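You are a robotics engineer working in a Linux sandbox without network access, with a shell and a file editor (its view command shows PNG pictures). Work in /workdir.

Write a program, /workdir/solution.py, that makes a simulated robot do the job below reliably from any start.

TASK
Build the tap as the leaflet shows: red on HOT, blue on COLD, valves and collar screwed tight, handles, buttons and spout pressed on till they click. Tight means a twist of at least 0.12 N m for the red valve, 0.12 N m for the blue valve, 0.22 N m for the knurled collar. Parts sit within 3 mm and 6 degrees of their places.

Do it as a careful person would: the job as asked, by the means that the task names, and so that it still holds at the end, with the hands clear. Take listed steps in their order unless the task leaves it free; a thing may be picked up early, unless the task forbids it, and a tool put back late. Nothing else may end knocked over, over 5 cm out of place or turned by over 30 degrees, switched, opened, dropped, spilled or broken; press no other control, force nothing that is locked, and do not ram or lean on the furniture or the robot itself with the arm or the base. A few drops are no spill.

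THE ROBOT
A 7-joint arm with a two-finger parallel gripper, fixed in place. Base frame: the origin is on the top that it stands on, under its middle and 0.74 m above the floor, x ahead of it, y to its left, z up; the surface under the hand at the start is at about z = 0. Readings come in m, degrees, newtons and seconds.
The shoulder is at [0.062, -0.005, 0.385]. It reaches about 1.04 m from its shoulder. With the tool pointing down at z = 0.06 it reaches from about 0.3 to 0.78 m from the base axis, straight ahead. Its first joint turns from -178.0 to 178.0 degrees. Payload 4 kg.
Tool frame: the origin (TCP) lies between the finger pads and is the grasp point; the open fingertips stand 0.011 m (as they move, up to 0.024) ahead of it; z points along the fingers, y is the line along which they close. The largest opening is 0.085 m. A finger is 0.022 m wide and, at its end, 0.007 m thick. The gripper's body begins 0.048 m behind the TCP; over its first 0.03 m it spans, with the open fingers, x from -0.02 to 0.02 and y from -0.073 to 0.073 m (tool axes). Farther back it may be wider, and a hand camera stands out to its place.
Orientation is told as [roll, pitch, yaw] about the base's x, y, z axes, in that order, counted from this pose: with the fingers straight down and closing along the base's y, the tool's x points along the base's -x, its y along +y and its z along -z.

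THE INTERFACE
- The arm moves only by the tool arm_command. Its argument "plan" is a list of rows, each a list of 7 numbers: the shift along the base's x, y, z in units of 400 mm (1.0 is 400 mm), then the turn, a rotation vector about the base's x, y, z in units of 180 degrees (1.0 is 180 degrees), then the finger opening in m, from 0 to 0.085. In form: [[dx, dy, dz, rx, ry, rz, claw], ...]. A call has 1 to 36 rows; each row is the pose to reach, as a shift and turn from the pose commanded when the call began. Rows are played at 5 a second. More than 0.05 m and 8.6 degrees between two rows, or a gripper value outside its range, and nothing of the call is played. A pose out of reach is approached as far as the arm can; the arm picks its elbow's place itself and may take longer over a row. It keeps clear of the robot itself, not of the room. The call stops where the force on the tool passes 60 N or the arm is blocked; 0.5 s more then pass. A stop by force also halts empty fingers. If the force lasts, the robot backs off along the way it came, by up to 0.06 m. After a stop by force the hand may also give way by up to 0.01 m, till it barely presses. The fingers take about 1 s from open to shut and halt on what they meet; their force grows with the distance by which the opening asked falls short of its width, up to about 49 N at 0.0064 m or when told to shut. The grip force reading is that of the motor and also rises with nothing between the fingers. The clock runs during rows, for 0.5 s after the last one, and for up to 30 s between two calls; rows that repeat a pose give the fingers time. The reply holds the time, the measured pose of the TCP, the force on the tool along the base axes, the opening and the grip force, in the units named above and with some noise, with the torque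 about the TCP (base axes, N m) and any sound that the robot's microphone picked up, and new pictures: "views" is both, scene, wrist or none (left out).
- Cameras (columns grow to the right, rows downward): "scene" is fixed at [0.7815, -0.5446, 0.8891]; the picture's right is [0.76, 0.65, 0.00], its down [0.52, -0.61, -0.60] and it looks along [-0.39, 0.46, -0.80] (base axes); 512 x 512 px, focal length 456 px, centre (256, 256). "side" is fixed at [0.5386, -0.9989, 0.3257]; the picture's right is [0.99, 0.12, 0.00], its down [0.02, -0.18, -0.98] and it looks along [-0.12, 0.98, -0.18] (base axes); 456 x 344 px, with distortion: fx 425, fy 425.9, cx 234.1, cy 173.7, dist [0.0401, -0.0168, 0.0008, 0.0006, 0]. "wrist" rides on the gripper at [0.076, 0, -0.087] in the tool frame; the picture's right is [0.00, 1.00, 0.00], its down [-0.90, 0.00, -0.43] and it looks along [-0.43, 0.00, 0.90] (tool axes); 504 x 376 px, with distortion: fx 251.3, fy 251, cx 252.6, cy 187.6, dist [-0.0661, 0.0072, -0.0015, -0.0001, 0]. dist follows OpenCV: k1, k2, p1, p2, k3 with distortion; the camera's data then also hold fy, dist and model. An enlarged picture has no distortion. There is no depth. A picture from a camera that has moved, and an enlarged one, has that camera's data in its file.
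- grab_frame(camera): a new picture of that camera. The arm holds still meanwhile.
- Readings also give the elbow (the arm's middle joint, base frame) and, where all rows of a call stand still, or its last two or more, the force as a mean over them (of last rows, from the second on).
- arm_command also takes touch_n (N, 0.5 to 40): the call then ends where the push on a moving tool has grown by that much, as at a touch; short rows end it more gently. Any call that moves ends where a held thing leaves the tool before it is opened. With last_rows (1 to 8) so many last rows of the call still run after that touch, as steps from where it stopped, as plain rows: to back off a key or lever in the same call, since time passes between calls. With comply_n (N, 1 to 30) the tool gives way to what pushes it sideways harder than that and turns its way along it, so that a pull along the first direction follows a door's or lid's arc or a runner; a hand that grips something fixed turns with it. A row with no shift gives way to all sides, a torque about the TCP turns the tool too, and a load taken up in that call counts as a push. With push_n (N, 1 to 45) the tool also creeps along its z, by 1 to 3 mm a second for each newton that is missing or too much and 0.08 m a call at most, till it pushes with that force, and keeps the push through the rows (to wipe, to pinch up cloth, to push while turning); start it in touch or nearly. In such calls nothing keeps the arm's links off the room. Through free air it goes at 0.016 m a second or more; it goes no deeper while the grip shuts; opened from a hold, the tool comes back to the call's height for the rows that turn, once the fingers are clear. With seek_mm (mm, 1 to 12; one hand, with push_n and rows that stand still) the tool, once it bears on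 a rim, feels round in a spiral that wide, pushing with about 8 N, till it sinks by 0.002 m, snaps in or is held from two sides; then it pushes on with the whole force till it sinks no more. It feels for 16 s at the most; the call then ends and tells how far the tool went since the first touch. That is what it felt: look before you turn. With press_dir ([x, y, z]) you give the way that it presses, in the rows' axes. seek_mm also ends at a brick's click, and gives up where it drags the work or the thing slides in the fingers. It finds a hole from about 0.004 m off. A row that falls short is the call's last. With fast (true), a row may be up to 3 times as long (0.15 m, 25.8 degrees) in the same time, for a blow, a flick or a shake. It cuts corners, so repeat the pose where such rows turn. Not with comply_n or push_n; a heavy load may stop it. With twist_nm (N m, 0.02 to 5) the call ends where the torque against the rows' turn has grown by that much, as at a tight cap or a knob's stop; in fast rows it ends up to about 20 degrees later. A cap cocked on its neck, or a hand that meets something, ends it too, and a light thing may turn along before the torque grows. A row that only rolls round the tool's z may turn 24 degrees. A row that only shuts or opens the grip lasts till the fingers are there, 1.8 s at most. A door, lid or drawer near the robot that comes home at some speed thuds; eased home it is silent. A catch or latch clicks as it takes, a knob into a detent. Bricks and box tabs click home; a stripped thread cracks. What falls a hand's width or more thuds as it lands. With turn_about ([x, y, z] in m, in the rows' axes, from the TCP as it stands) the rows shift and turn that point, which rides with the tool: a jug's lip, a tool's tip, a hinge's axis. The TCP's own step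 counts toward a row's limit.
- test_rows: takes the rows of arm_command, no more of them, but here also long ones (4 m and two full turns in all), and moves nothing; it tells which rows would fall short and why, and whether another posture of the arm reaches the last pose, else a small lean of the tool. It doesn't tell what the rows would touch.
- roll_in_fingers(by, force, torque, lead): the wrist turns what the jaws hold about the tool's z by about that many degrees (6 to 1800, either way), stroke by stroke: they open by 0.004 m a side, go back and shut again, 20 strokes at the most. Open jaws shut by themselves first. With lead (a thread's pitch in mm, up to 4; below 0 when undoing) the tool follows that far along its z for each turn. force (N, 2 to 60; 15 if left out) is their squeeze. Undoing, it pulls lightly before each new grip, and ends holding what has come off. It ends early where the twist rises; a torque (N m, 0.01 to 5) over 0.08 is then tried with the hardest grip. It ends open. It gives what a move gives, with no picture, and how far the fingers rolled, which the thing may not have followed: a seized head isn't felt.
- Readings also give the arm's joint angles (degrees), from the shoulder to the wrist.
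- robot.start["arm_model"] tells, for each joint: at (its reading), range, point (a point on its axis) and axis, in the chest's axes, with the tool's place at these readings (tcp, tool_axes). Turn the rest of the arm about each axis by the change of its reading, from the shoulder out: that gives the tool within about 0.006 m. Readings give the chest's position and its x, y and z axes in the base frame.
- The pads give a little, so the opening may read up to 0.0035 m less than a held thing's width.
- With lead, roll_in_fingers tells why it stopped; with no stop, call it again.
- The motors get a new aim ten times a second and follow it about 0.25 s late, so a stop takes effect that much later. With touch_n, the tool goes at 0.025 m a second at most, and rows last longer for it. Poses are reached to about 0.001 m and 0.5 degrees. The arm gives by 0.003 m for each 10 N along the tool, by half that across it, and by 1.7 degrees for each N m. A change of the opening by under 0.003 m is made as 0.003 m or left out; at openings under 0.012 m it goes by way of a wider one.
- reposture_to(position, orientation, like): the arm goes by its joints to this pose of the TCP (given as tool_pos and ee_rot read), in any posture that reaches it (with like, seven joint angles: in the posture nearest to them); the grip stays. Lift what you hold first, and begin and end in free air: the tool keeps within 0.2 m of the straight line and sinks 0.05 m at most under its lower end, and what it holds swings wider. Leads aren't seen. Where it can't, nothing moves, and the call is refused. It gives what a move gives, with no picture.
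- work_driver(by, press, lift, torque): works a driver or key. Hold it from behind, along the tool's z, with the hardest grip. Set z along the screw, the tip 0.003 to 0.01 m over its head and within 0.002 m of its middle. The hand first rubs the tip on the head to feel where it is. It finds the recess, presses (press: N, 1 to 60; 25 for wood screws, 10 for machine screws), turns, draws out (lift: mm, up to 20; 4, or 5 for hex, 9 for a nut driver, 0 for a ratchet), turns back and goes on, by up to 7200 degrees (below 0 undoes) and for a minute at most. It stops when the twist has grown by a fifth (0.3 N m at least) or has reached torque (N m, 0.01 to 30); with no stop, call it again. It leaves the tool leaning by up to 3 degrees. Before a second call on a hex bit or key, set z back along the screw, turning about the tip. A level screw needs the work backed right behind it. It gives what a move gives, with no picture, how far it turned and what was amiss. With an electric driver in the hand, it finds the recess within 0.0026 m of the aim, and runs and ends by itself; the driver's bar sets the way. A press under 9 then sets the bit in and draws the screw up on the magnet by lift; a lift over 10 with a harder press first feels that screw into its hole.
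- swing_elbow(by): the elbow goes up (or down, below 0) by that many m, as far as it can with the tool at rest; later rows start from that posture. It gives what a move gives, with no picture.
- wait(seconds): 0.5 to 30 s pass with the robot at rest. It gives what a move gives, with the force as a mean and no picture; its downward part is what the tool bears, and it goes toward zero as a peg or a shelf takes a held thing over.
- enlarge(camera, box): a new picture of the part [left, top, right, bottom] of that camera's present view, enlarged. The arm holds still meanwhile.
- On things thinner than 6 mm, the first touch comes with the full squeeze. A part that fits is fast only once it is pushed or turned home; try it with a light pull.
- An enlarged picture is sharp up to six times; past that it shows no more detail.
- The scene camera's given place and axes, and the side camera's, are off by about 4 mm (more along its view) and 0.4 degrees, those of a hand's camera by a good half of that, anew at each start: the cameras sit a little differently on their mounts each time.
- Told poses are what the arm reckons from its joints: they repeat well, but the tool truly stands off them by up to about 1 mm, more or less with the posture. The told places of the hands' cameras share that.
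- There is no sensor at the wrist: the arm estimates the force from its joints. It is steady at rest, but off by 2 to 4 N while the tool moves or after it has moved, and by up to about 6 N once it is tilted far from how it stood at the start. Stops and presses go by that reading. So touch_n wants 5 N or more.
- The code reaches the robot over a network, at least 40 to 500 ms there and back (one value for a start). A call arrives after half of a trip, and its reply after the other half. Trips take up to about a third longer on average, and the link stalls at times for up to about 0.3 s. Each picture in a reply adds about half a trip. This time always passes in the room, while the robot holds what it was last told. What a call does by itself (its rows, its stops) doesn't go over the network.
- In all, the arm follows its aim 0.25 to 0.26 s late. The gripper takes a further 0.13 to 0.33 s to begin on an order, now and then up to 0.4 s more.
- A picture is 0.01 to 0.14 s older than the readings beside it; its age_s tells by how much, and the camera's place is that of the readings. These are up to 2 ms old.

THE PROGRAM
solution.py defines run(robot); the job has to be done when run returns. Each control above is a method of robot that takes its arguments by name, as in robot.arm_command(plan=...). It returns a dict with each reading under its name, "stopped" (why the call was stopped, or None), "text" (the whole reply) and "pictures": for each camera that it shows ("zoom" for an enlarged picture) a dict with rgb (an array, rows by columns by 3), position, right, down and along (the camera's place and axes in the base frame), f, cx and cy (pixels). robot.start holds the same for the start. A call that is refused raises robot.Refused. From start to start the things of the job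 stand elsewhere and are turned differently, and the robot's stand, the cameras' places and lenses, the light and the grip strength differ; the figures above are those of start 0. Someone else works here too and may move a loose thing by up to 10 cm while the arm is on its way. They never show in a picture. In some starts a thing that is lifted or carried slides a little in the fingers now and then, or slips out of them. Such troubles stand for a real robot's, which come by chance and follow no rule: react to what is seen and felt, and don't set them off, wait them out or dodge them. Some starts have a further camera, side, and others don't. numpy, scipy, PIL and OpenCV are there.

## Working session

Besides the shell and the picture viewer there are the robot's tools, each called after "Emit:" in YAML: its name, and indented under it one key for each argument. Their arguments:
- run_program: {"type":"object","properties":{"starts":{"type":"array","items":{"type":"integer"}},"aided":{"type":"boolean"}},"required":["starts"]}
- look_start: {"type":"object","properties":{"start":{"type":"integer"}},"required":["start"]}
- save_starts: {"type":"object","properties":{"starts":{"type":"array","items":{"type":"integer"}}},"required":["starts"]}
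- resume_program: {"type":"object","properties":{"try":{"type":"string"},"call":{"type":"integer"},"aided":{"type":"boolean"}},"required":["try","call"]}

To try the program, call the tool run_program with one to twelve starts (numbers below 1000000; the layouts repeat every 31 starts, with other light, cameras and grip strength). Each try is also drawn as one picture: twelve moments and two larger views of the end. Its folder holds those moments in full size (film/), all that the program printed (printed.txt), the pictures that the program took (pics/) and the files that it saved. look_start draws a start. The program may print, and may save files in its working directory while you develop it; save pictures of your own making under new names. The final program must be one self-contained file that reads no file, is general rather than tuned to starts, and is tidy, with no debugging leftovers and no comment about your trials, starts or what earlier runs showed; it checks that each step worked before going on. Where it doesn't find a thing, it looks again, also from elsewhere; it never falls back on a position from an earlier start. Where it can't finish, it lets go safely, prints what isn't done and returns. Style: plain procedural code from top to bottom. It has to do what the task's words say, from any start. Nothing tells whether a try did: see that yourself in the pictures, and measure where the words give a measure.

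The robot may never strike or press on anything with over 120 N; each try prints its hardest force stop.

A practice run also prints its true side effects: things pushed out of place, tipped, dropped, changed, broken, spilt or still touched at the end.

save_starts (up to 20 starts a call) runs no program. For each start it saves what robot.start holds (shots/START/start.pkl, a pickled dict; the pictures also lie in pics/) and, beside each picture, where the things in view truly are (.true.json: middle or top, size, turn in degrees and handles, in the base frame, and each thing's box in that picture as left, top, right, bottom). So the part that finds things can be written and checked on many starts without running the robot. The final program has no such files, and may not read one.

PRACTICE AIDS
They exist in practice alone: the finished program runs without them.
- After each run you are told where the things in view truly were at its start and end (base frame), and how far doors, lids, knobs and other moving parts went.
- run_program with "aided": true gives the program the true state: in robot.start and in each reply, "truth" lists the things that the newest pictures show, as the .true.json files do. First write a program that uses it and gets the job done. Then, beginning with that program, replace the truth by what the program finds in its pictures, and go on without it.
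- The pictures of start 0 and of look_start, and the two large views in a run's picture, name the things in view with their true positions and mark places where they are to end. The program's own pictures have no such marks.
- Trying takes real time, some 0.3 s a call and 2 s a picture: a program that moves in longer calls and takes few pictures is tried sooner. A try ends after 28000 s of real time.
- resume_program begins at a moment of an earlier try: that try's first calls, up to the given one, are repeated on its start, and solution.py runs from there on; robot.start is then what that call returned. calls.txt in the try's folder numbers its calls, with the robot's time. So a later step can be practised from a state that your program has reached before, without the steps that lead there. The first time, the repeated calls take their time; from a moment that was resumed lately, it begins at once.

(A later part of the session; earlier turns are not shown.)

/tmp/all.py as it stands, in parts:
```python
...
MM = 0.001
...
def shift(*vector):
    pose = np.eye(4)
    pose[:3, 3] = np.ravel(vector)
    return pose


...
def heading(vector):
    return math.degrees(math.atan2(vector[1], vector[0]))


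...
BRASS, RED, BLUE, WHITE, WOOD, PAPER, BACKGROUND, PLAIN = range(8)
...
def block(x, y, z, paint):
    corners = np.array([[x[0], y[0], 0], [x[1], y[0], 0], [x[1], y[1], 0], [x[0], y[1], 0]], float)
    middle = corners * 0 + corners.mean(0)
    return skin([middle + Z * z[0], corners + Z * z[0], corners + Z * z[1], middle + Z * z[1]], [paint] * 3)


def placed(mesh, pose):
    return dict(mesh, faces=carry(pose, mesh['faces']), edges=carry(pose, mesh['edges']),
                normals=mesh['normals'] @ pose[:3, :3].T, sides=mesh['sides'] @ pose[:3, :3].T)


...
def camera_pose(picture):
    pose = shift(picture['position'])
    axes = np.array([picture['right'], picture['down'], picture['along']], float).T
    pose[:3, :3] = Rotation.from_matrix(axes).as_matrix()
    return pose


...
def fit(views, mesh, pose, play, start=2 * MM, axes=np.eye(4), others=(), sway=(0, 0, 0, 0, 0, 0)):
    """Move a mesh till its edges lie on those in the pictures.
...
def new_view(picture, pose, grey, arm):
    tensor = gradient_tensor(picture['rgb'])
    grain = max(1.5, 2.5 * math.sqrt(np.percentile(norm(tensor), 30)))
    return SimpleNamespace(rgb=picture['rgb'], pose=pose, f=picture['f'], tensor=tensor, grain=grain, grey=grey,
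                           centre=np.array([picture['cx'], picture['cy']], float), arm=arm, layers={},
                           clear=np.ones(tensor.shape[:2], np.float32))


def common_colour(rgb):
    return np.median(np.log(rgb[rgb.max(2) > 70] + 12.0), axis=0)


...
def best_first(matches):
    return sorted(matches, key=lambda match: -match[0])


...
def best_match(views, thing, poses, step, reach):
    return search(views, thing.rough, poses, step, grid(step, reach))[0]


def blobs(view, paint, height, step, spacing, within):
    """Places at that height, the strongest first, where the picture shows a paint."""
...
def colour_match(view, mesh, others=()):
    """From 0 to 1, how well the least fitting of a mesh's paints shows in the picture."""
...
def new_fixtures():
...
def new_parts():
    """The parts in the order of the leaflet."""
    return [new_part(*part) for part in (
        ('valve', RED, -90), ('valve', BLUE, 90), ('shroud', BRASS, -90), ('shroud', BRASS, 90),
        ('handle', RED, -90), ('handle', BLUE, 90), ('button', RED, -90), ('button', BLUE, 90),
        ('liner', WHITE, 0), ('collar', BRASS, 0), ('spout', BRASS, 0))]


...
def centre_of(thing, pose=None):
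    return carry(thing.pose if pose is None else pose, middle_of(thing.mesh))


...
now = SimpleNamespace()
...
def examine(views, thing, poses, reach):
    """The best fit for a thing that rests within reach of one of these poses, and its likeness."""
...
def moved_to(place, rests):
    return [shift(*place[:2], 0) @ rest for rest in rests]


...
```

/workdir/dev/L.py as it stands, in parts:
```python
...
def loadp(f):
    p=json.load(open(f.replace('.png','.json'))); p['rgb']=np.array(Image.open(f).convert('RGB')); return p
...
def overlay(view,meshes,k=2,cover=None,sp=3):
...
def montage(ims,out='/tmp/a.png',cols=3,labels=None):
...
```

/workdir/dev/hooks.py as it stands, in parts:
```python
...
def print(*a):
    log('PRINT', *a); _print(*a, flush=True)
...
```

View /workdir/runs/059_start175/film.png

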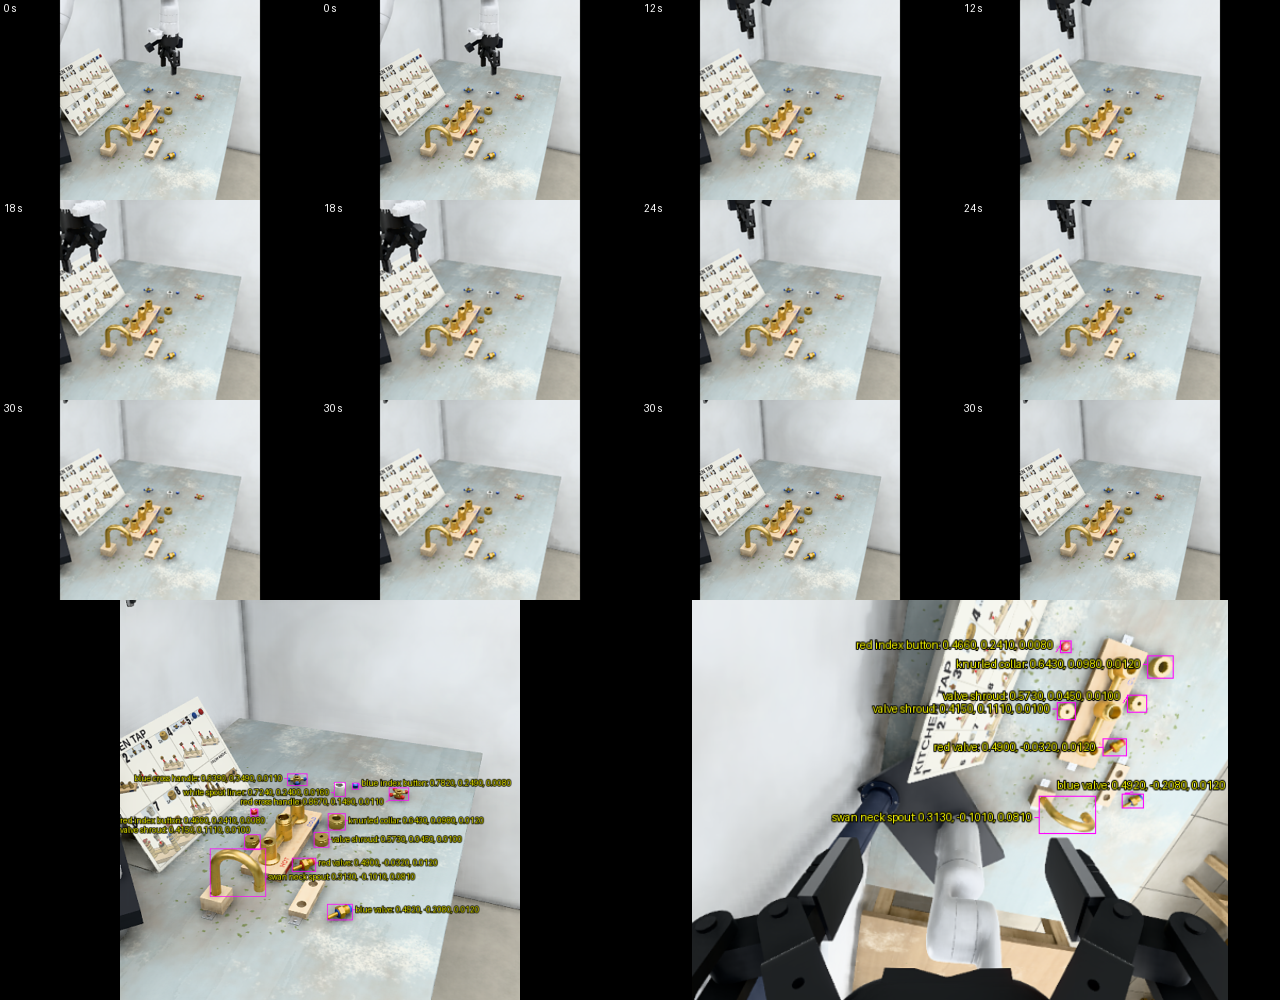

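```bash
cd /workdir && cat src/b_see.py; ls dev shots | head -80
```

```text
# ---------------------------------------------------------------- pictures

def camera_pose(picture):
    pose = shift(picture['position'])
    axes = np.array([picture['right'], picture['down'], picture['along']], float).T
    pose[:3, :3] = Rotation.from_matrix(axes).as_matrix()
    return pose


def pixels(view, points):
    local = carry(inverse(view.pose), points)
    return view.f * local[..., :2] / np.maximum(local[..., 2:], 1e-3) + view.centre


def rays(view, uv):
    return np.c_[(uv - view.centre) / view.f, np.ones(len(uv))]


def on_level(view, uv, height):
    way = rays(view, uv) @ view.pose[:3, :3].T
    return view.pose[:3, 3] + way * (height - view.pose[2, 3]) / np.minimum(way[:, 2:], -1e-3)


def in_picture(view, uv, border=0):
    return ((uv >= border) & (uv < np.array(view.rgb.shape[1::-1]) - border)).all(-1)


def gradient_tensor(rgb):
    smooth = cv2.GaussianBlur(rgb.astype(np.float32), (0, 0), 0.9)
    gx, gy = cv2.Sobel(smooth, -1, 1, 0) / 8, cv2.Sobel(smooth, -1, 0, 1) / 8
    return np.dstack([(gx * gx - gy * gy).sum(2), 2 * (gx * gy).sum(2)])


def cast(view, mesh, uv):
    """Depth and paint of the mesh's nearest face at each pixel."""
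    local = placed(mesh, inverse(view.pose))
    reach = (local['normals'] * local['faces'][:, 0]).sum(1)
    corners = view.f * local['faces'][..., :2] / np.maximum(local['faces'][..., 2:], 1e-3) + view.centre
    keep = (reach < 0) & (corners.max(1) >= uv.min(0)).all(1) & (corners.min(1) <= uv.max(0)).all(1)
    corners, span = corners[keep], np.roll(corners[keep], -1, axis=1) - corners[keep]
    lines = np.stack([span[..., 1], -span[..., 0],
                      span[..., 0] * corners[..., 1] - span[..., 1] * corners[..., 0]], 0).transpose(2, 0, 1)
    inside = (np.c_[uv, np.ones(len(uv))] @ lines >= -1e-6).all(0)
    slope = rays(view, uv) @ local['normals'][keep].T
    depth = np.c_[np.where(inside, reach[keep] / np.minimum(slope, -1e-9), np.inf), np.full(len(uv), 1e3)]
    return depth.min(1), np.append(local['paint'][keep], BACKGROUND)[depth.argmin(1)]


def contour(view, mesh, spacing, cover=None):
    """Points on the edges of a mesh that the camera can see, and their normals in the picture."""
    edges = mesh['edges']
    facing = np.einsum('eij,ej->ei', mesh['sides'], view.pose[:3, 3] - edges.mean(1)) > 0
    edges = edges[np.where(mesh['sharp'], facing.any(1), facing[:, 0] != facing[:, 1])]
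    ends = pixels(view, edges)
    run = np.append(0, np.cumsum(np.minimum(norm(ends[:, 1] - ends[:, 0]), 1000)))
    along = np.interp(np.arange(spacing / 2, run[-1], spacing), run, np.arange(len(run)))
    index = along.astype(int)
    points = edges[index, 0] + (edges[index, 1] - edges[index, 0]) * (along - index)[:, None]
    normals = unit(ends[index, 1] - ends[index, 0])[:, ::-1] * [1, -1]
    uv = pixels(view, points)
    seen = in_picture(view, uv, 3)
    if seen.any():
        depth = cast(view, joined(mesh, cover) if cover else mesh, uv[seen])[0]
        seen[seen] = carry(inverse(view.pose), points[seen])[:, 2] < depth + 0.4 * MM
    return points[seen], normals[seen]


def edge_offsets(view, uv, normals, width):
    """For each contour point, how far along its normal the picture has an edge, and how surely."""
    steps = np.arange(-int(2.5 * width) - 2, int(2.5 * width) + 3)
    at = (uv[:, None] + normals[:, None] * steps[:, None] - 0.5).astype(np.float32)
    tensor = cv2.remap(view.tensor, at, None, cv2.INTER_LINEAR)
    nx, ny = normals[:, :1], normals[:, 1:]
    aligned = tensor[..., 0] * (nx * nx - ny * ny) + tensor[..., 1] * 2 * nx * ny
    strength = np.sqrt(np.maximum(aligned, 0))
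    before, here, after = strength[:, :-2], strength[:, 1:-1], strength[:, 2:]
    peak = (here > before) & (here >= after) & (aligned > 0.7 * norm(tensor))[:, 1:-1]
    offsets = steps[1:-1] + np.clip(0.5 * (before - after) / np.minimum(before + after - 2 * here, -1e-6), -1, 1)
    weights = peak * ramp(here, view.grain, 3 * view.grain) * np.exp(-0.5 * (offsets / width) ** 2)
    return (weights * offsets).sum(1) / (weights.sum(1) + 1e-9), weights.max(1)


def fit(views, mesh, pose, play, start=2 * MM, axes=np.eye(4), others=(), sway=(0, 0, 0, 0, 0, 0)):
    """Move a mesh till its edges lie on those in the pictures.

    play is how far it may be off: three shifts and three turns, along the given axes. sway is the same
    for the camera on its mount. Returns the pose and the share of the contour that was found.
    """
    scale = np.array([*play, *sway]) * np.tile(np.repeat([1, math.pi / 180], 3), 2)
    middle = middle_of(mesh)
    covers = [joined(view.arm, *others) for view in views]
    moved = np.zeros(12)
    for blur in np.geomspace(start, 0.15 * MM, 6):
        outlines = [contour(view, placed(mesh, pose), 4, cover) for view, cover in zip(views, covers)]
        outlines = [(view, carry(inverse(pose), points), normals)
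                    for view, (points, normals) in zip(views, outlines) if len(points) > 10]
        if not outlines:
            return pose, 0.0
        for _ in range(4):
            pivot = carry(pose, middle)
            matrix, target, found = np.eye(12), -moved, []
            for view, points, normals in outlines:
                points = carry(pose, points)
                uv, local = pixels(view, points), carry(inverse(view.pose), points)
                width = max(blur * view.f / local[:, 2].mean(), 1.0)
                offsets, weights = edge_offsets(view, uv, normals, width)
                seen = np.c_[normals * view.f, -((uv - view.centre) * normals).sum(1)] / local[:, 2:]
                push = seen @ view.pose[:3, :3].T
                rows = np.c_[push @ axes[:3, :3], np.cross(points - pivot, push) @ axes[:3, :3],
                             -seen, -np.cross(local, seen)] * scale / width
                matrix = matrix + 0.1 * (rows.T * weights) @ rows
                target = target + 0.1 * (rows.T * weights) @ offsets / width
                found.append(weights)
            step = np.linalg.solve(matrix, target)
            moved = moved + step
            slide, spin, camera_slide, camera_spin = (step * scale).reshape(4, 3)
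            pose = shift(axes[:3, :3] @ slide) @ turn_about(pivot, axes[:3, :3] @ spin, 180 / math.pi) @ pose
            for view in views:
                view.pose = view.pose @ shift(camera_slide) @ turn(camera_spin, 180 / math.pi)
    return pose, float(np.concatenate(found).mean())


def new_view(picture, pose, grey, arm):
    tensor = gradient_tensor(picture['rgb'])
    grain = max(1.5, 2.5 * math.sqrt(np.percentile(norm(tensor), 30)))
    return SimpleNamespace(rgb=picture['rgb'], pose=pose, f=picture['f'], tensor=tensor, grain=grain, grey=grey,
                           centre=np.array([picture['cx'], picture['cy']], float), arm=arm, layers={},
                           clear=np.ones(tensor.shape[:2], np.float32))


def common_colour(rgb):
    return np.median(np.log(rgb[rgb.max(2) > 70] + 12.0), axis=0)


def hide(view, mesh, border, spared=()):
    """Mark what a mesh covers in the picture, and so many pixels round it, as telling nothing."""
    local = placed(mesh, inverse(view.pose))
    front = ((local['normals'] * local['faces'][:, 0]).sum(1) < 0) & (local['faces'][..., 2] > 0.01).all(1)
    covered = np.zeros(view.clear.shape, np.uint8)
    for corners in np.round(8 * pixels(view, mesh['faces'][front & ~np.isin(mesh['paint'], spared)]) - 4):
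        cv2.fillConvexPoly(covered, corners.astype(np.int32), 1, shift=3)
    view.clear[cv2.dilate(covered, None, iterations=border) > 0] = 0


def evidence(rgb, grey, pixel_size):
    """Layers from -1 to 1: for each paint how far a pixel speaks for it, then the direction of edges."""
    r, g, b = np.moveaxis(np.log(rgb.astype(np.float32) + 12) - grey, 2, 0)
    lit = ramp(np.maximum(r, b), -1.6, -1.2)
    red, blue = lit * ramp(r - 1.25 * g + 0.25 * b, 0.2, 0.4), lit * ramp(b - r, 0.25, 0.55)
    warm = lit * ramp(r - b, 0.08, 0.24) * ramp(r - g, -0.03, 0.03) * (1 - red)
    gold = warm * ramp(g - b, 0.25, 0.5)
    surround = np.log(cv2.medianBlur(rgb[..., 1], min(int(0.04 / pixel_size), 60) * 2 + 1) + 12.0) - grey[1]
    white = ramp(g - surround, 0.04, 0.22) * (1 - ramp(r - b, 0.12, 0.24))
    tensor = gradient_tensor(rgb)
    strength = np.sqrt(norm(tensor))
    edges = tensor * (ramp(strength, 2, 10) / (strength ** 2 + 1e-6))[..., None]
    printed = ramp(cv2.blur(ramp(strength, 3, 8), (7, 7)), 0.2, 0.6) * (1 - gold)
    paints = [warm + gold, 2 * red, 2 * blue, 2 * white, 2 * warm - gold, 2 * printed,
              np.maximum(2 - warm - gold - 2 * red - 2 * blue, 0), 1 + 0 * g]
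    return np.dstack([np.dstack(paints) - 1, edges]).astype(np.float32)


def layers_at(view, point, step):
    """The picture's evidence at about one pixel for each step at that point, and its scale."""
    pixel_size = norm(point - view.pose[:3, 3]) / view.f
    scale = min(1.0, 2 ** (round(2 * math.log2(pixel_size / step)) / 2))
    if scale not in view.layers:
        small = cv2.resize(view.rgb, None, fx=scale, fy=scale, interpolation=cv2.INTER_AREA)
        view.layers[scale] = evidence(small, view.grey, pixel_size / scale)
    clear = cv2.resize(view.clear, None, fx=scale, fy=scale, interpolation=cv2.INTER_AREA)
    return np.pad(view.layers[scale] * clear[..., None], ((1, 1), (1, 1), (0, 0))), scale


def paint_samples(view, mesh, count, cover=None):
    """Points spread over what the camera sees of a mesh and just round it, with their paints."""
    corners = pixels(view, mesh['faces'].reshape(-1, 3))
    low, high = corners.min(0), corners.max(0)
    spacing = math.sqrt((high - low).prod() / count)
    grid = np.stack(np.meshgrid(*[np.arange(a - 1.5 * spacing, b + 2 * spacing, spacing)
                                  for a, b in zip(low, high)]), axis=-1)
    uv = grid.reshape(-1, 2)
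    shaded = (mesh['paint'] == WHITE) & (mesh['normals'][:, 2] < 0.6)
    depth, paints = cast(view, dict(mesh, paint=np.where(shaded, PLAIN, mesh['paint'])), uv)
    on = paints != BACKGROUND
    keep = cv2.dilate(on.reshape(grid.shape[:2]).astype(np.uint8), None, iterations=2).ravel() > 0
    depth[~on] = depth[on].max(initial=0.01)
    if cover:
        keep &= cast(view, cover, uv)[0] > depth
    keep &= paints != PLAIN
    return carry(view.pose, rays(view, uv) * depth[:, None])[keep], paints[keep]


def grid(step, reach, rise=0):
    """Shifts in steps, so far each way over the table and so far up and down."""
    flat, upright = [np.arange(-int(far / step), int(far / step) + 1) * step for far in (reach, rise)]
    return np.stack(np.meshgrid(flat, flat, upright), axis=-1).reshape(-1, 3)


def agreement(view, layers, scale, mesh, slides):
    """For each shift of a mesh, how well its paints and edges agree with a picture's evidence."""
    rim, normals = contour(view, mesh, 2 / scale)
    if len(rim) < 8:
        return np.zeros(len(slides))
    spots, paints = paint_samples(view, mesh, 130)
    lens = np.array([[view.f * scale, 0, view.centre[0] * scale + 1], [0, view.f * scale, view.centre[1] * scale + 1],
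                     [0, 0, 1]]) @ view.pose[:3, :3].T
    points = np.concatenate([spots, rim]) - view.pose[:3, 3]
    u, v, w = (lens @ points.T).astype(np.float32)[..., None] + (lens @ slides.T).astype(np.float32)[:, None]
    cells = (np.clip(v / w, 0, len(layers) - 1).astype(int) * layers.shape[1]
             + np.clip(u / w, 0, layers.shape[1] - 1).astype(int)) * layers.shape[2]
    weights = 1 / np.bincount(paints)[paints] / len(set(paints))
    colour = weights @ layers.take(cells[:len(spots)] + paints[:, None])
    nx, ny = normals.T
    on_rim = cells[len(spots):]
    edges = (nx * nx - ny * ny) @ layers.take(on_rim + 8) + 2 * nx * ny @ layers.take(on_rim + 9)
    return 0.3 * colour + 0.7 * edges / len(rim)


def best_first(matches):
    return sorted(matches, key=lambda match: -match[0])


def search(views, mesh, poses, step, slides):
    """Give each pose the shift that suits the pictures best. Returns their scores and poses, the best first."""
    sheets = [(view, *layers_at(view, carry(poses[0], middle_of(mesh)), step)) for view in views]
    matches = []
    for pose in poses:
        scores = np.mean([agreement(*sheet, placed(mesh, pose), slides) for sheet in sheets], axis=0)
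        matches.append((scores.max(), shift(slides[scores.argmax()]) @ pose))
    return best_first(matches)


def best_match(views, thing, poses, step, reach):
    return search(views, thing.rough, poses, step, grid(step, reach))[0]


def blobs(view, paint, height, step, spacing, within):
    """Places at that height, the strongest first, where the picture shows a paint."""
    layers, scale = layers_at(view, on_level(view, np.array([view.rgb.shape[1::-1]]) / 2, height)[0], step)
    strength = cv2.GaussianBlur(np.maximum(layers[..., paint], 0), (0, 0), 1.5)
    rows, columns = np.nonzero(strength > 0.1)
    points = on_level(view, (np.c_[columns, rows] - 0.5) / scale, height)[np.argsort(-strength[rows, columns])]
    points, places = points[within(points)], []
    while len(points):
        places.append(points[0])
        points = points[norm(points - points[0]) > spacing]
    return places


def colour_match(view, mesh, others=()):
    """From 0 to 1, how well the least fitting of a mesh's paints shows in the picture."""
    layers, scale = layers_at(view, middle_of(mesh), MM)
    spots, paints = paint_samples(view, mesh, 500, joined(view.arm, *others))
    uv = pixels(view, spots)
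    seen = in_picture(view, uv, 1) & (paints != BACKGROUND)
    columns, rows = (uv[seen] * scale + 1).astype(int).T
    values, paints = layers[rows, columns, paints[seen]], paints[seen]
    return min([(1 + values[paints == p].mean()) / 2 for p in set(paints) if (paints == p).sum() > 5], default=0)


def letter_turn(view, button, paint):
    """By how many degrees a button must be turned about its axis for x to be its letter's right, and how surely."""
    x, y = np.meshgrid(*[np.arange(-5.5, 5.55, 0.1)] * 2)
    if paint == RED:
        ink = (abs(x) < 3.3) & (abs(y) < 4) & ((abs(x) > 1.6) | (abs(y) < 0.7))
    else:
        ink = (abs(np.hypot(x, y) - 2.9) < 0.75) & ((x < 0) | (abs(y) > 1.2))
    letter = cv2.GaussianBlur(ink.astype(np.float32), (0, 0), 2)[8:-8, 8:-8]
    face, green = np.dstack([x, y, 16 + 0 * x]) * MM, view.rgb[..., 1].astype(np.float32)
    scores = []
    for degrees in range(-180, 180):
        uv = pixels(view, carry(button @ turn(Z, degrees), face)) - 0.5
        patch = cv2.remap(green, uv.astype(np.float32), None, cv2.INTER_LINEAR)
        scores.append(cv2.matchTemplate(patch, letter, cv2.TM_CCOEFF_NORMED).max())
    return int(np.argmax(scores)) - 180, max(scores)


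def ink_share(view, labels):
    """How much of the labels' places shows their colours."""
    layers, scale = layers_at(view, middle_of(labels), 0.5 * MM)
    spots, paints = paint_samples(view, labels, 6000)
    uv = pixels(view, spots)
    seen = in_picture(view, uv, 1) & (paints != BACKGROUND)
    columns, rows = (uv[seen] * scale + 1).astype(int).T
    return np.maximum(layers[rows, columns, paints[seen]], 0).sum() / max(seen.sum(), 1)
dev:
L.py
L2.py
again.py
b1.py
ba0.py
ba1.py
base.py
c1.py
c2.py
c3.py
c4.py
cal0.npy
e1.py
e10.py
e11.py
e12.py
e2.py
e3.py
e4.py
e5.py
e6.py
e7.py
e8.py
e9.py
ed.py
edg.py
ex.py
f1.py
f2.py
f3.py
f4.py
f5.py
f6.py
hooks.py
k1.py
lay.py
lay2.py
map.py
mc.py
mcall.sh
mcsum.sh
mk.sh
mock.py
mon.py
p1.py
p10.py
p2.py
p3.py
p4.py
p5.py
p6.py
p7.py
p8.py
p9.py
pins.py
places.npy
pr.py
prof.py
q1.py
q2.py
r_all.py
r_know.py
r_t.py
real.py
rep.py
res.py
rs.sh
seg.sh
shp.py
sim.py
stress.py
sum.sh
sweep.py
t1.py
tr.py
tum.py
ut.py
why.py
zz.py
```

```bash
cd /workdir/runs/059_start175/pics && python -c "
from PIL import Image
ims=[Image.open(f'{n}_zoom.png').convert('RGB') for n in ('001','002','003','007','008','020')]
o=Image.new('RGB',(1800,1200))
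for k,i in enumerate(ims): o.paste(i.resize((600,600)),((k%3)*600,(k//3)*600))
o.save('/tmp/m.png')"; cat 002_zoom.json
```

```text
{"position": [0.1084, -0.9354, 0.7779], "right": [0.9023, -0.431, 0.0], "down": [-0.226, -0.4731, -0.8515], "along": [0.3671, 0.7684, -0.5243], "f": 1756.4, "cx": 371.8, "cy": 151.1, "age_s": 0.077}
```

View /tmp/m.png

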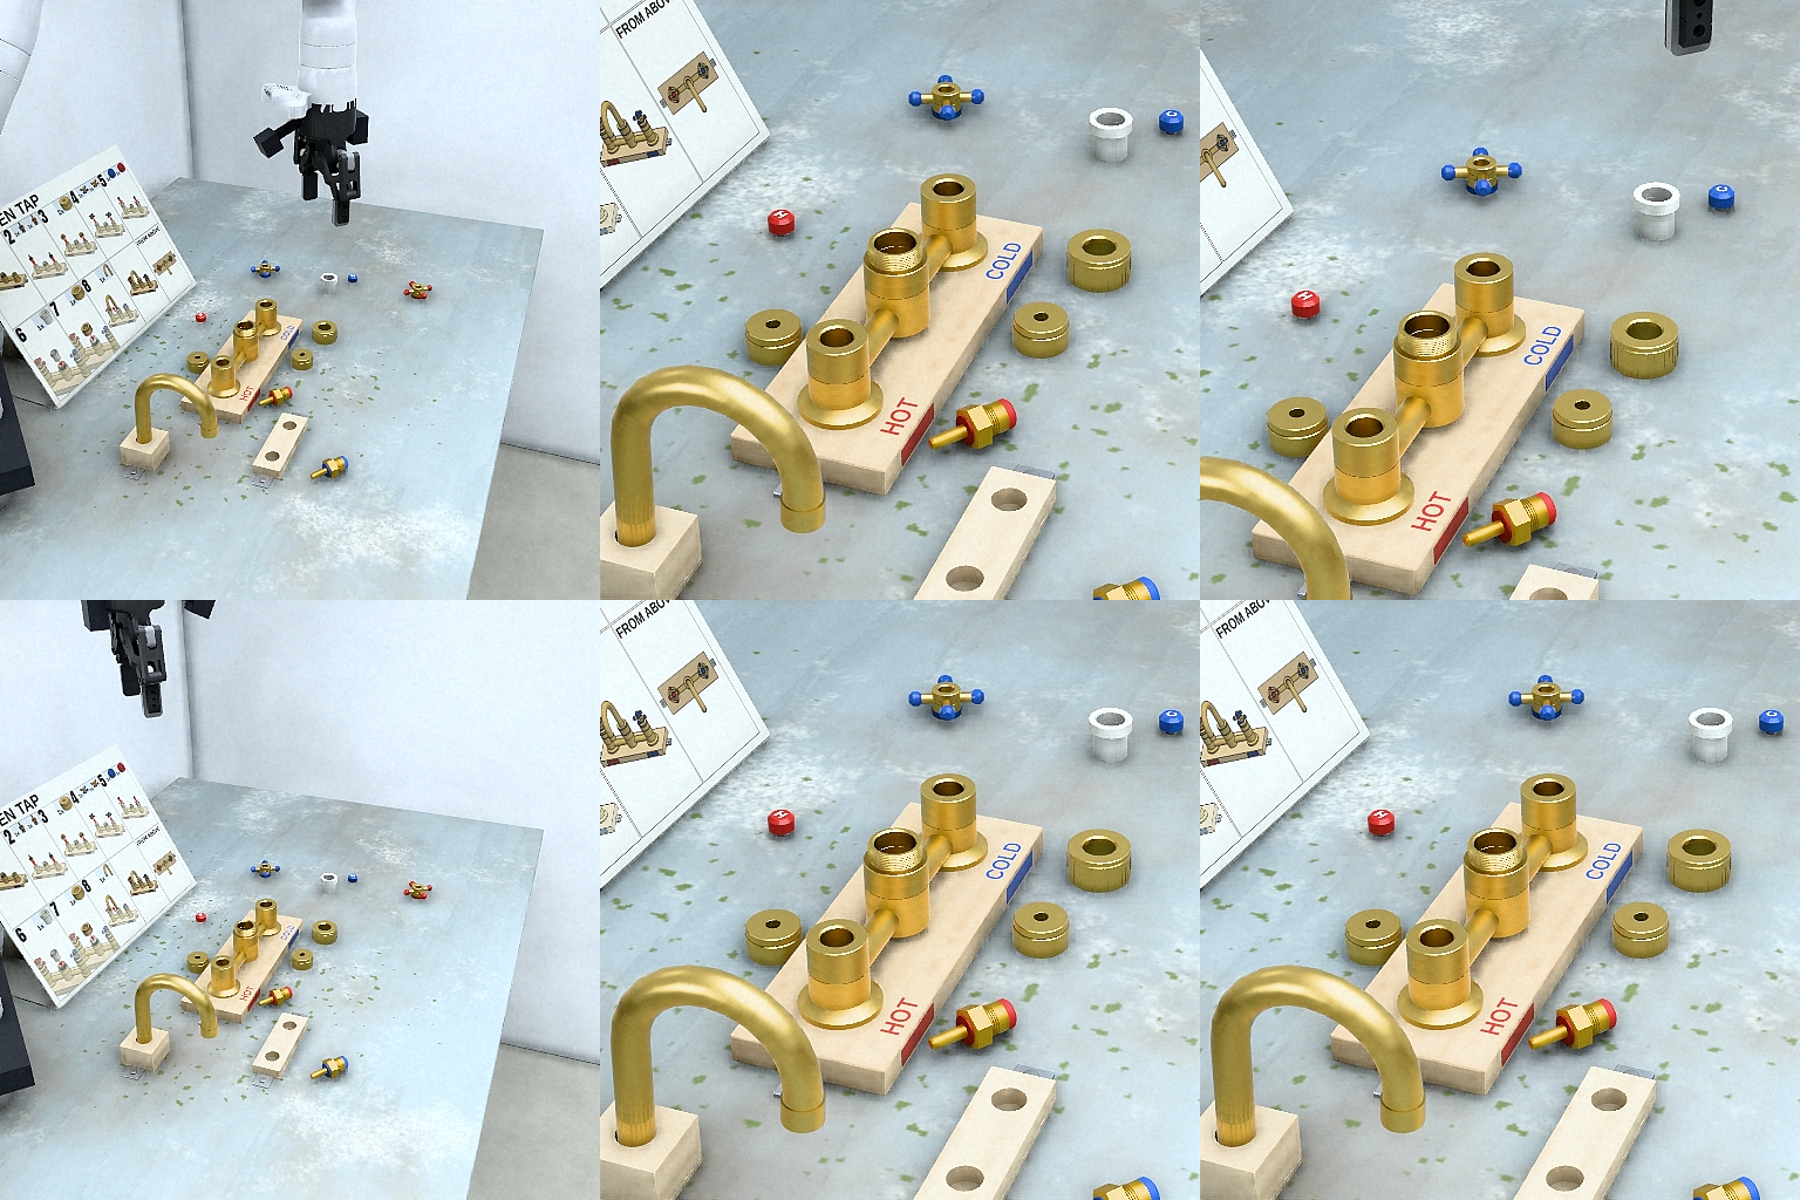

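```bash
cd /workdir && cat dev/L.py | head -40; cat dev/base.py | head -40; cat dev/real.py | head -60; ls shots 2>/dev/null | wc -l; ls
```

```text
import glob,json,sys,os,pickle
src=''.join(open(f).read() for f in sorted(glob.glob('/workdir/src/[a-y]_*.py')))
exec(compile(src,'/tmp/all.py','exec')); open('/tmp/all.py','w').write(src)
from PIL import Image
np.set_printoptions(precision=4,suppress=True,linewidth=200)
def loadp(f):
    p=json.load(open(f.replace('.png','.json'))); p['rgb']=np.array(Image.open(f).convert('RGB')); return p
def loadv(f,cal=np.eye(4)):
    p=loadp(f); return new_view(p,camera_pose(p)@cal,common_colour(p['rgb']))
def overlay(view,meshes,k=2,cover=None,sp=3):
    im=cv2.resize(view.rgb,None,fx=k,fy=k,interpolation=cv2.INTER_CUBIC)
    for m in meshes:
        pts,n=contour(view,m,sp,cover)
        if len(pts)==0: continue
        uv=pixels(view,pts); o,w=edge_offsets(view,uv,n,1.0)
        for (u,v),ww in zip(uv*k,w):
            cv2.circle(im,(int((u-.5)*16),int((v-.5)*16)),12,(0,255,0) if ww>0.4 else (255,0,255),-1,cv2.LINE_AA,4)
    return im
def montage(ims,out='/tmp/a.png',cols=3,labels=None):
    h=max(i.shape[0] for i in ims); w=max(i.shape[1] for i in ims)
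    rows=(len(ims)+cols-1)//cols
    M=np.zeros((rows*h,cols*w,3),np.uint8)
    for k,i in enumerate(ims):
        if labels is not None:
            i=np.ascontiguousarray(i).copy(); cv2.putText(i,str(labels[k]),(4,16),0,0.5,(0,0,0),3); cv2.putText(i,str(labels[k]),(4,16),0,0.5,(255,255,0),1)
        M[(k//cols)*h:(k//cols)*h+i.shape[0],(k%cols)*w:(k%cols)*w+i.shape[1]]=i
    Image.fromarray(M).save(out)
def truth(i):
    T={}
    for c in ['scene','wrist','side']:
        try:
            for t in json.load(open(f'/workdir/shots/{i}/pics/000_{c}.true.json'))['things']:
                T[(t['name'],tuple(t['centre']))]=t
        except FileNotFoundError: pass
    return list(T.values())
def start(i): return pickle.load(open(f'/workdir/shots/{i}/start.pkl','rb'))
def tap_guess(i):
    sp=[t for t in truth(i) if 'swan' in t['name']][0]
    return shift(*sp['centre'][:2],0)@turn(Z,sp['yaw'])@shift(0.25,0.0055,0)
_c=np.load('/workdir/dev/cal0.npy'); CAL0=shift(_c[:3])@turn(_c[3:6],180/math.pi)
import math, pickle, time
import numpy as np, cv2
from scipy.spatial.transform import Rotation as Rot
R0 = np.diag([-1.0, 1.0, -1.0])
def rotv(v): return Rot.from_rotvec(np.asarray(v, float)).as_matrix()
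def rz(d): return rotv([0, 0, math.radians(d)])
def tool_R(r): return Rot.from_euler('xyz', r['ee_rot'], degrees=True).as_matrix() @ R0
def down(yaw, tilt=0): return rz(yaw) @ rotv([0, -math.radians(tilt), 0]) @ R0
def cam_R(p): return np.array([p['right'], p['down'], p['along']], float).T
def cam_K(p): return np.array([[p['f'], 0, p['cx']], [0, p.get('fy', p['f']), p['cy']], [0, 0, 1.0]])
def project(p, X):
    X = np.atleast_2d(np.asarray(X, float))
    c = (X - np.array(p['position'])) @ cam_R(p)
    x, y = c[:, 0] / c[:, 2], c[:, 1] / c[:, 2]
    if p.get('dist') is not None:
        k1, k2, p1, p2, k3 = p['dist']; r2 = x*x + y*y
        g = 1 + k1*r2 + k2*r2*r2 + k3*r2**3
        x, y = x*g + 2*p1*x*y + p2*(r2 + 2*x*x), y*g + p1*(r2 + 2*y*y) + 2*p2*x*y
    return np.stack([p['f']*x + p['cx'], p.get('fy', p['f'])*y + p['cy']], 1)
def rays(p, uv):
    uv = np.atleast_2d(np.asarray(uv, float))
    d = np.array(p['dist'], float) if p.get('dist') is not None else np.zeros(5)
    n = cv2.undistortPointsIter(uv[:, None], cam_K(p), d, None, None, (3, 30, 1e-9))[:, 0]
    v = np.c_[n, np.ones(len(n))] @ cam_R(p).T
    return v / np.linalg.norm(v, axis=1)[:, None]
def on_plane(p, uv, z):
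    v = rays(p, uv); o = np.array(p['position'])
    return o + v * ((z - o[2]) / v[:, 2])[:, None]
def triang(obs):
    A = np.zeros((3, 3)); b = np.zeros(3)
    for p, uv in obs:
        v = rays(p, uv)[0]; M = np.eye(3) - np.outer(v, v); A += M; b += M @ np.array(p['position'])
    return np.linalg.solve(A, b)
S = {}
def note(r, tag=''):
    S['r'] = r
    print(tag, 't=%.1f' % r['time'], r['tool_pos'], r['ee_rot'], 'F', r['force'], 'T', r['ft_torque'], 'w', r['gripper_width'], r['finger_force'], 'J', r['joint angles'], r['stopped'] or '')
    extra = [l for l in r['text'].split('\n') if l.split(':')[0] not in ('time','tool_pos','ee_rot','force','ft_torque','gripper_width','finger_force','joint angles','elbow','chest position','chest axes')]
    if extra: print('     >>', ' | '.join(extra))
    return r
"""real.py RUN... : the mock run from a real start's state"""
sys_argv=list(__import__('sys').argv); __import__('sys').argv=['x']
exec(open('/workdir/dev/sim.py').read())
def layout(r):
    load_state(r,'00'); now.held=None
    W.true={p.name:p.pose for p in now.parts}; W.rng=np.random.default_rng(0); W.grip=None; W.hits=[]; W.notes=[]; W.dropped=set()
for r in sys_argv[1:]:
    class S(str):
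        def __index__(s): return 9000+int(s.split('start')[1])
    one(S(r))
16
__pycache__
dev
old
pics
runs
shots
solution.py
src
start0
```

```bash
cd /workdir && cat > dev/tap1.py <<'EOF'
exec(open('/workdir/dev/L.py').read())
now.tap, now.leaflet, now.rack, now.holder = new_fixtures(); now.parts=new_parts(); now.things=[now.tap]; now.held=None
d='/workdir/runs/059_start175/pics/'
grey=common_colour(loadp(d+'000_scene.png')['rgb']); print('grey',np.exp(grey)-12)
noarm=placed(block((0,1),(0,1),(0,1),PLAIN),shift(0,0,-5))
def V(n):
    p=loadp(d+n+'_zoom.png'); return new_view(p,camera_pose(p),grey,noarm)
tap=now.tap
ims=[]
for wide,close in (('001','002'),('007','008')):
    view=V(wide)
    places=blobs(view,tap.paint,centre_of(tap,tap.rests[0])[2],tap.step,0.8*tap.reach,on_table)
    m=best_first(best_match([view],tap,moved_to(p,tap.rests),tap.step,tap.reach) for p in places[:40])
    for s,p in m[:4]: print('wide',round(s,2),p[:3,3],round(heading(p[:,0])))
    c=V(close)
    s,pose=examine([c],tap,[m[0][1]],4*tap.step)
    pose2,edges=fit([c],tap.mesh,pose,[MM]*3+[.1]*3,MM)
    print('score',s,pose[:3,3],heading(pose[:,0]),'edges',edges,'colour',colour_match(c,placed(tap.mesh,pose)),'grain',c.grain)
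    ims.append(overlay(c,[placed(tap.mesh,pose)],k=1.7))
montage(ims,cols=2)
EOF
python dev/tap1.py
```

```text
grey [197. 213. 220.]
wide 0.47 [0.4851 0.0493 0.    ] 48
wide 0.46 [0.4858 0.06   0.    ] 48
wide 0.46 [0.4806 0.051  0.    ] 48
wide 0.44 [0.4821 0.0549 0.    ] 48
score 0.43429419342602216 [ 0.4856  0.0544 -0.0007] 44.997416045169146 edges 0.4422510982145008 colour 0.8293756 grain 4.017533164359261
wide 0.48 [0.4851 0.0493 0.    ] 48
wide 0.47 [0.4843 0.055  0.    ] 48
wide 0.46 [0.4858 0.06   0.    ] 48
wide 0.44 [0.4821 0.0549 0.    ] 48
score 0.4322163411062222 [ 0.4856  0.0543 -0.0006] 44.9435406195548 edges 0.4414262590629579 colour 0.82432425 grain 4.02596255574672
```

View /tmp/a.png

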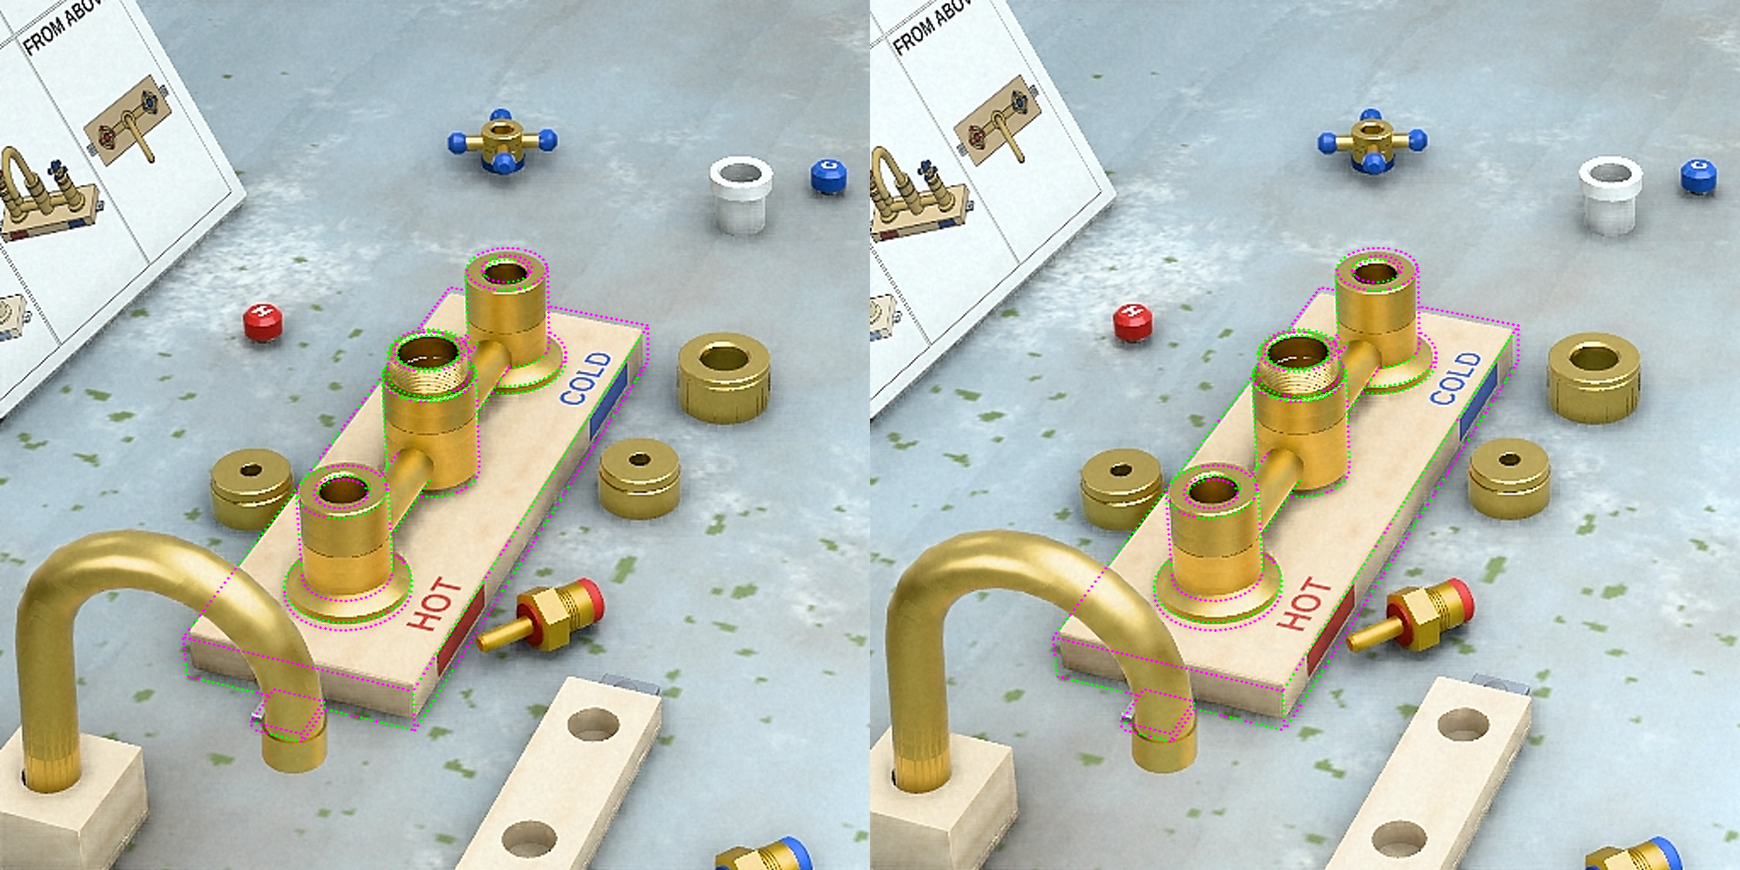

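```bash
cd /workdir && cat dev/hooks.py | head -130; ls runs/058_start155 | grep -v fit_; ls runs | wc -l
```

```text
# ======== development hooks
import time as _time, pickle as _pickle, os as _os
from PIL import Image as _Image
np.set_printoptions(precision=4, suppress=True, linewidth=200)
_D = SimpleNamespace(t0=_time.time(), c0=_time.process_time(), sim=0.0, n=0, calls=0, save=True)
def log(*a):
    with open('log.txt', 'a') as f:
        _print('[%4d c%-3d r%-4d cpu%-3d]' % (_D.sim, _D.calls, _time.time() - _D.t0, _time.process_time() - _D.c0), *a, file=f)
_print = print
def print(*a):
    log('PRINT', *a); _print(*a, flush=True)
def _p(pose):
    if now.tap.pose is not None: pose = inverse(now.tap.pose) @ pose
    return '(%.1f %.1f %.1f | yaw %.1f tilt %.1f)' % (*(pose[:3, 3] / MM), heading(pose[:, 0]), angle_between(pose[:3, 2], Z))
def _overlay(view, mesh, others, tag):
    im = np.ascontiguousarray(view.rgb).copy()
    pts, n = contour(view, mesh, 4, joined(view.arm, *others))
    if len(pts):
        uv = pixels(view, pts); o, w = edge_offsets(view, uv, n, 1.0)
        for (u, v), ww in zip(uv, w):
            cv2.circle(im, (int((u - .5) * 16), int((v - .5) * 16)), 8, (0, 255, 0) if ww > 0.4 else (255, 0, 255), -1, cv2.LINE_AA, 4)
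    cv2.putText(im, tag, (4, 14), 0, 0.45, (0, 0, 0), 3); cv2.putText(im, tag, (4, 14), 0, 0.45, (255, 255, 0), 1)
    _D.n += 1
    _Image.fromarray(im).save('fit_%03d.jpg' % _D.n, quality=88)
def _wrap(name, after=None, before=None):
    f = globals().get(name)
    if f is None: return
    def g(*a, **k):
        if before: before(*a, **k)
        r = f(*a, **k)
        if after: after(r, *a, **k)
        return r
    globals()[name] = g
def _cmd(_, control, aim=None, **k):
    r = _D.reply; _D.sim = r['time']; _D.calls += 1
    extra = {a: b for a, b in k.items() if a not in ('plan', 'position', 'orientation', 'like')}
    notes = [l for l in r['text'].split('\n') if l.split(':')[0] not in ('time', 'tool_pos', 'ee_rot', 'force', 'ft_torque', 'gripper_width', 'finger_force', 'joint angles', 'elbow', 'chest position', 'chest axes', 'mean force') and not l.startswith('joints allow')]
    log('   .', control[:5], len(k.get('plan', [])), _p(now.tool @ turn(X, 180)), 'w%.1f' % (now.width / MM), 'F', now.force, 'J', np.round(now.joints).astype(int), extra or '', '>> ' + ' | '.join(notes) if notes else '')
_wrap('command', _cmd)
_wrap('take_readings', None, lambda r: setattr(_D, 'reply', r))
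def _look(r, *a, **k):
    _D.calls += 1; r.number = _D.calls
    if r.camera == 'wrist':
        m = inverse(now.cameras['wrist'].mount @ now.cameras['wrist'].fix) @ inverse(now.tool) @ r.pose
        log('      look', np.round(m[:3, 3] / MM, 1), np.round(turn_between(np.eye(4), m), 2))
_wrap('look', _look)
def _fit(r, views, mesh, pose, play, start=0, axes=None, others=(), sway=None):
    if _D.save:
        for v in views: _overlay(v, placed(mesh, r[0]), others, 'c%d e%.2f' % (v.number, r[1]))
    d = inverse(pose) @ r[0]
    log('      fit #%d c%d edges %.2f moved' % (_D.n, views[0].number, r[1]), np.round((carry(r[0], middle_of(mesh)) - carry(pose, middle_of(mesh))) / MM, 1), np.round(turn_between(pose, r[0]), 1))
_wrap('fit', _fit)
_wrap('likeness', lambda r, views, thing, *a, **k: log('    like', views[0].camera, thing.name, '%.2f' % r[0], _p(r[1])))
_wrap('ink_share', lambda r, *a: log('    ink %.3f' % r))
_wrap('letter_turn', lambda r, *a: log('    letter', r))
_wrap('correct_camera', lambda r, views, *a: log('  camera', views[0].camera, now.cameras[views[0].camera].fix[:3, 3] / MM, turn_between(np.eye(4), now.cameras[views[0].camera].fix), 'tap', now.tap.pose[:3, 3], heading(now.tap.pose[:, 0]), now.tap.pose[:3, 2]))
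_wrap('find_in', lambda r, camera, wanted, *a: log('  find_in', camera, 'missing:', [t.name for t in wanted if t.pose is None]))
def _known(*a):
    for t in now.things:
        log('  KNOWN', t.name, None if t.pose is None else (centre_of(t), round(heading(t.pose[:, 0]), 1), _p(t.pose)))
_wrap('get_to_know_the_table', _known)
def _dump(tag):
    _pickle.dump({k: v for k, v in vars(now).items() if k != 'robot'}, open('state_%s_c%d.pkl' % (tag, _D.calls), 'wb'))

_wrap('install', lambda r, part: log('=== end', part.name, part.done), lambda part: (_dump('%02d' % [p.name for p in now.parts].index(part.name)), log('=== install', part.name)))
def _grip(r, part):
    if not r: return log('  plan', part.name, 'NO GRIP')
    t = part.pose @ inverse(r.hold)
    log('  plan', part.name, 'tool', _p(t @ turn(X, 180)), 'camup %.2f' % t[2, 0], 'width', r.width, 'open', r.opening, 'J', np.round(r.joints), 'detour' if part.detour else '')
_wrap('plan_pick', _grip)
_wrap('measure_hold', lambda r, *a: log('  hold', np.round(now.hold[:3, 3] / MM, 1), np.round(now.hold[:3, 2], 3)), lambda *a: log('  hold before', np.round(now.hold[:3, 3] / MM, 1), np.round(now.hold[:3, 2], 3)))
_wrap('inspect', lambda r, part: log('  INSPECT', part.name, _p(part.pose)))
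_wrap('let_go', None, lambda part, *a: log('  LETGO', part.name, _p(now.tool @ now.hold)))
_wrap('fasten', lambda r, part: log('  FASTEN', part.name, r, _p(part.pose)))
def _resume(robot, path):
    now.robot = _Proxy(robot)
    fresh = {t.name: t for t in (*new_fixtures(), *new_parts())}
    vars(now).update(_pickle.load(open(path, 'rb'))); now.repeats = 0; now.dice = np.random.default_rng(0)
    for t in now.things:
        for k, v in vars(fresh[t.name]).items():
            if k not in ('pose', 'done', 'last_seen', 'detour'): setattr(t, k, v)
    take_readings(robot.start) if 'tool_pos' in robot.start else None
    now.aim, now.aim_weight = now.tool, 0
class _Proxy:
    def __init__(s, robot): s.r = robot
    def __getattr__(s, n):
        if n == 'reposture_to':
            def h(**k):
                try: return s.r.reposture_to(**k)
                except s.r.Refused as e:
                    log('   REFUSED', np.round(k['like']), e); raise
            return h
        if n != 'enlarge': return getattr(s.r, n)
        def g(**k):
            r = s.r.enlarge(**k); _D.sim = r.get('time', _D.sim)
            part = getattr(_D, 'part', None)
            if part is not None and now.tap.pose is not None:
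                for t in r.get('truth', []):
                    if part.kind in t['name'] and (part.paint not in (RED, BLUE) or part.name.split()[0] in t['name']) and not (part.kind == 'valve' and 'shroud' in t['name']) and not (part.kind == 'spout' and 'liner' in t['name']):
                        line = 'TRUE %s %s yaw %d tilt %s' % (t['name'], np.round(carry(inverse(now.tap.pose), t['centre']) / MM, 1), round(t['yaw'] - heading(now.tap.pose[:, 0])), t['tilt'])
                        if line != getattr(_D, 'true', ''): log('      ' + line)
                        _D.true = line
            return r
        return g
def _begin(r, robot): now.robot = _Proxy(robot)
_wrap('begin', _begin)
_wrap('install', None, lambda part: setattr(_D, 'part', part))
_wrap('run', lambda r, robot: (_dump('end'), print('real', int(_time.time() - _D.t0))))
def _pin0(part, point):
    _dump('pin'); log('  PIN', part.name, np.round(carry(inverse(now.tap.pose), point) / MM))
def _pin1(r, part, point):
    log('  PINNED', part.name, None if part.pose is None else (np.round(carry(inverse(now.tap.pose), centre_of(part)) / MM, 1), _p(part.pose)), getattr(_D, 'true', ''))
_wrap('pin_down', _pin1, _pin0)
_wrap('find_again', None, lambda part: (_dump('lost'), log('  FIND AGAIN', part.name)))
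_wrap('best_route', lambda r, *a: log('    route', r and len(r[1]), a[-1]))
_wrap('best_match', lambda r, views, thing, poses, step, reach: log('      match', thing.name, '%.2f' % r[0], _p(r[1])) if thing.last_seen is not None and abs(reach - 4 * thing.step) < 1e-9 and step < thing.step else None)
calls.txt
film
film.png
log.txt
pics
printed.txt
solution.py
state_00_c46.pkl
state_01_c107.pkl
state_02_c183.pkl
state_03_c205.pkl
state_04_c226.pkl
state_05_c255.pkl
state_06_c283.pkl
state_07_c310.pkl
state_08_c337.pkl
state_09_c364.pkl
state_10_c395.pkl
state_end_c427.pkl
state_lost_c140.pkl
state_pin_c127.pkl
state_pin_c142.pkl
state_pin_c64.pkl
198
```

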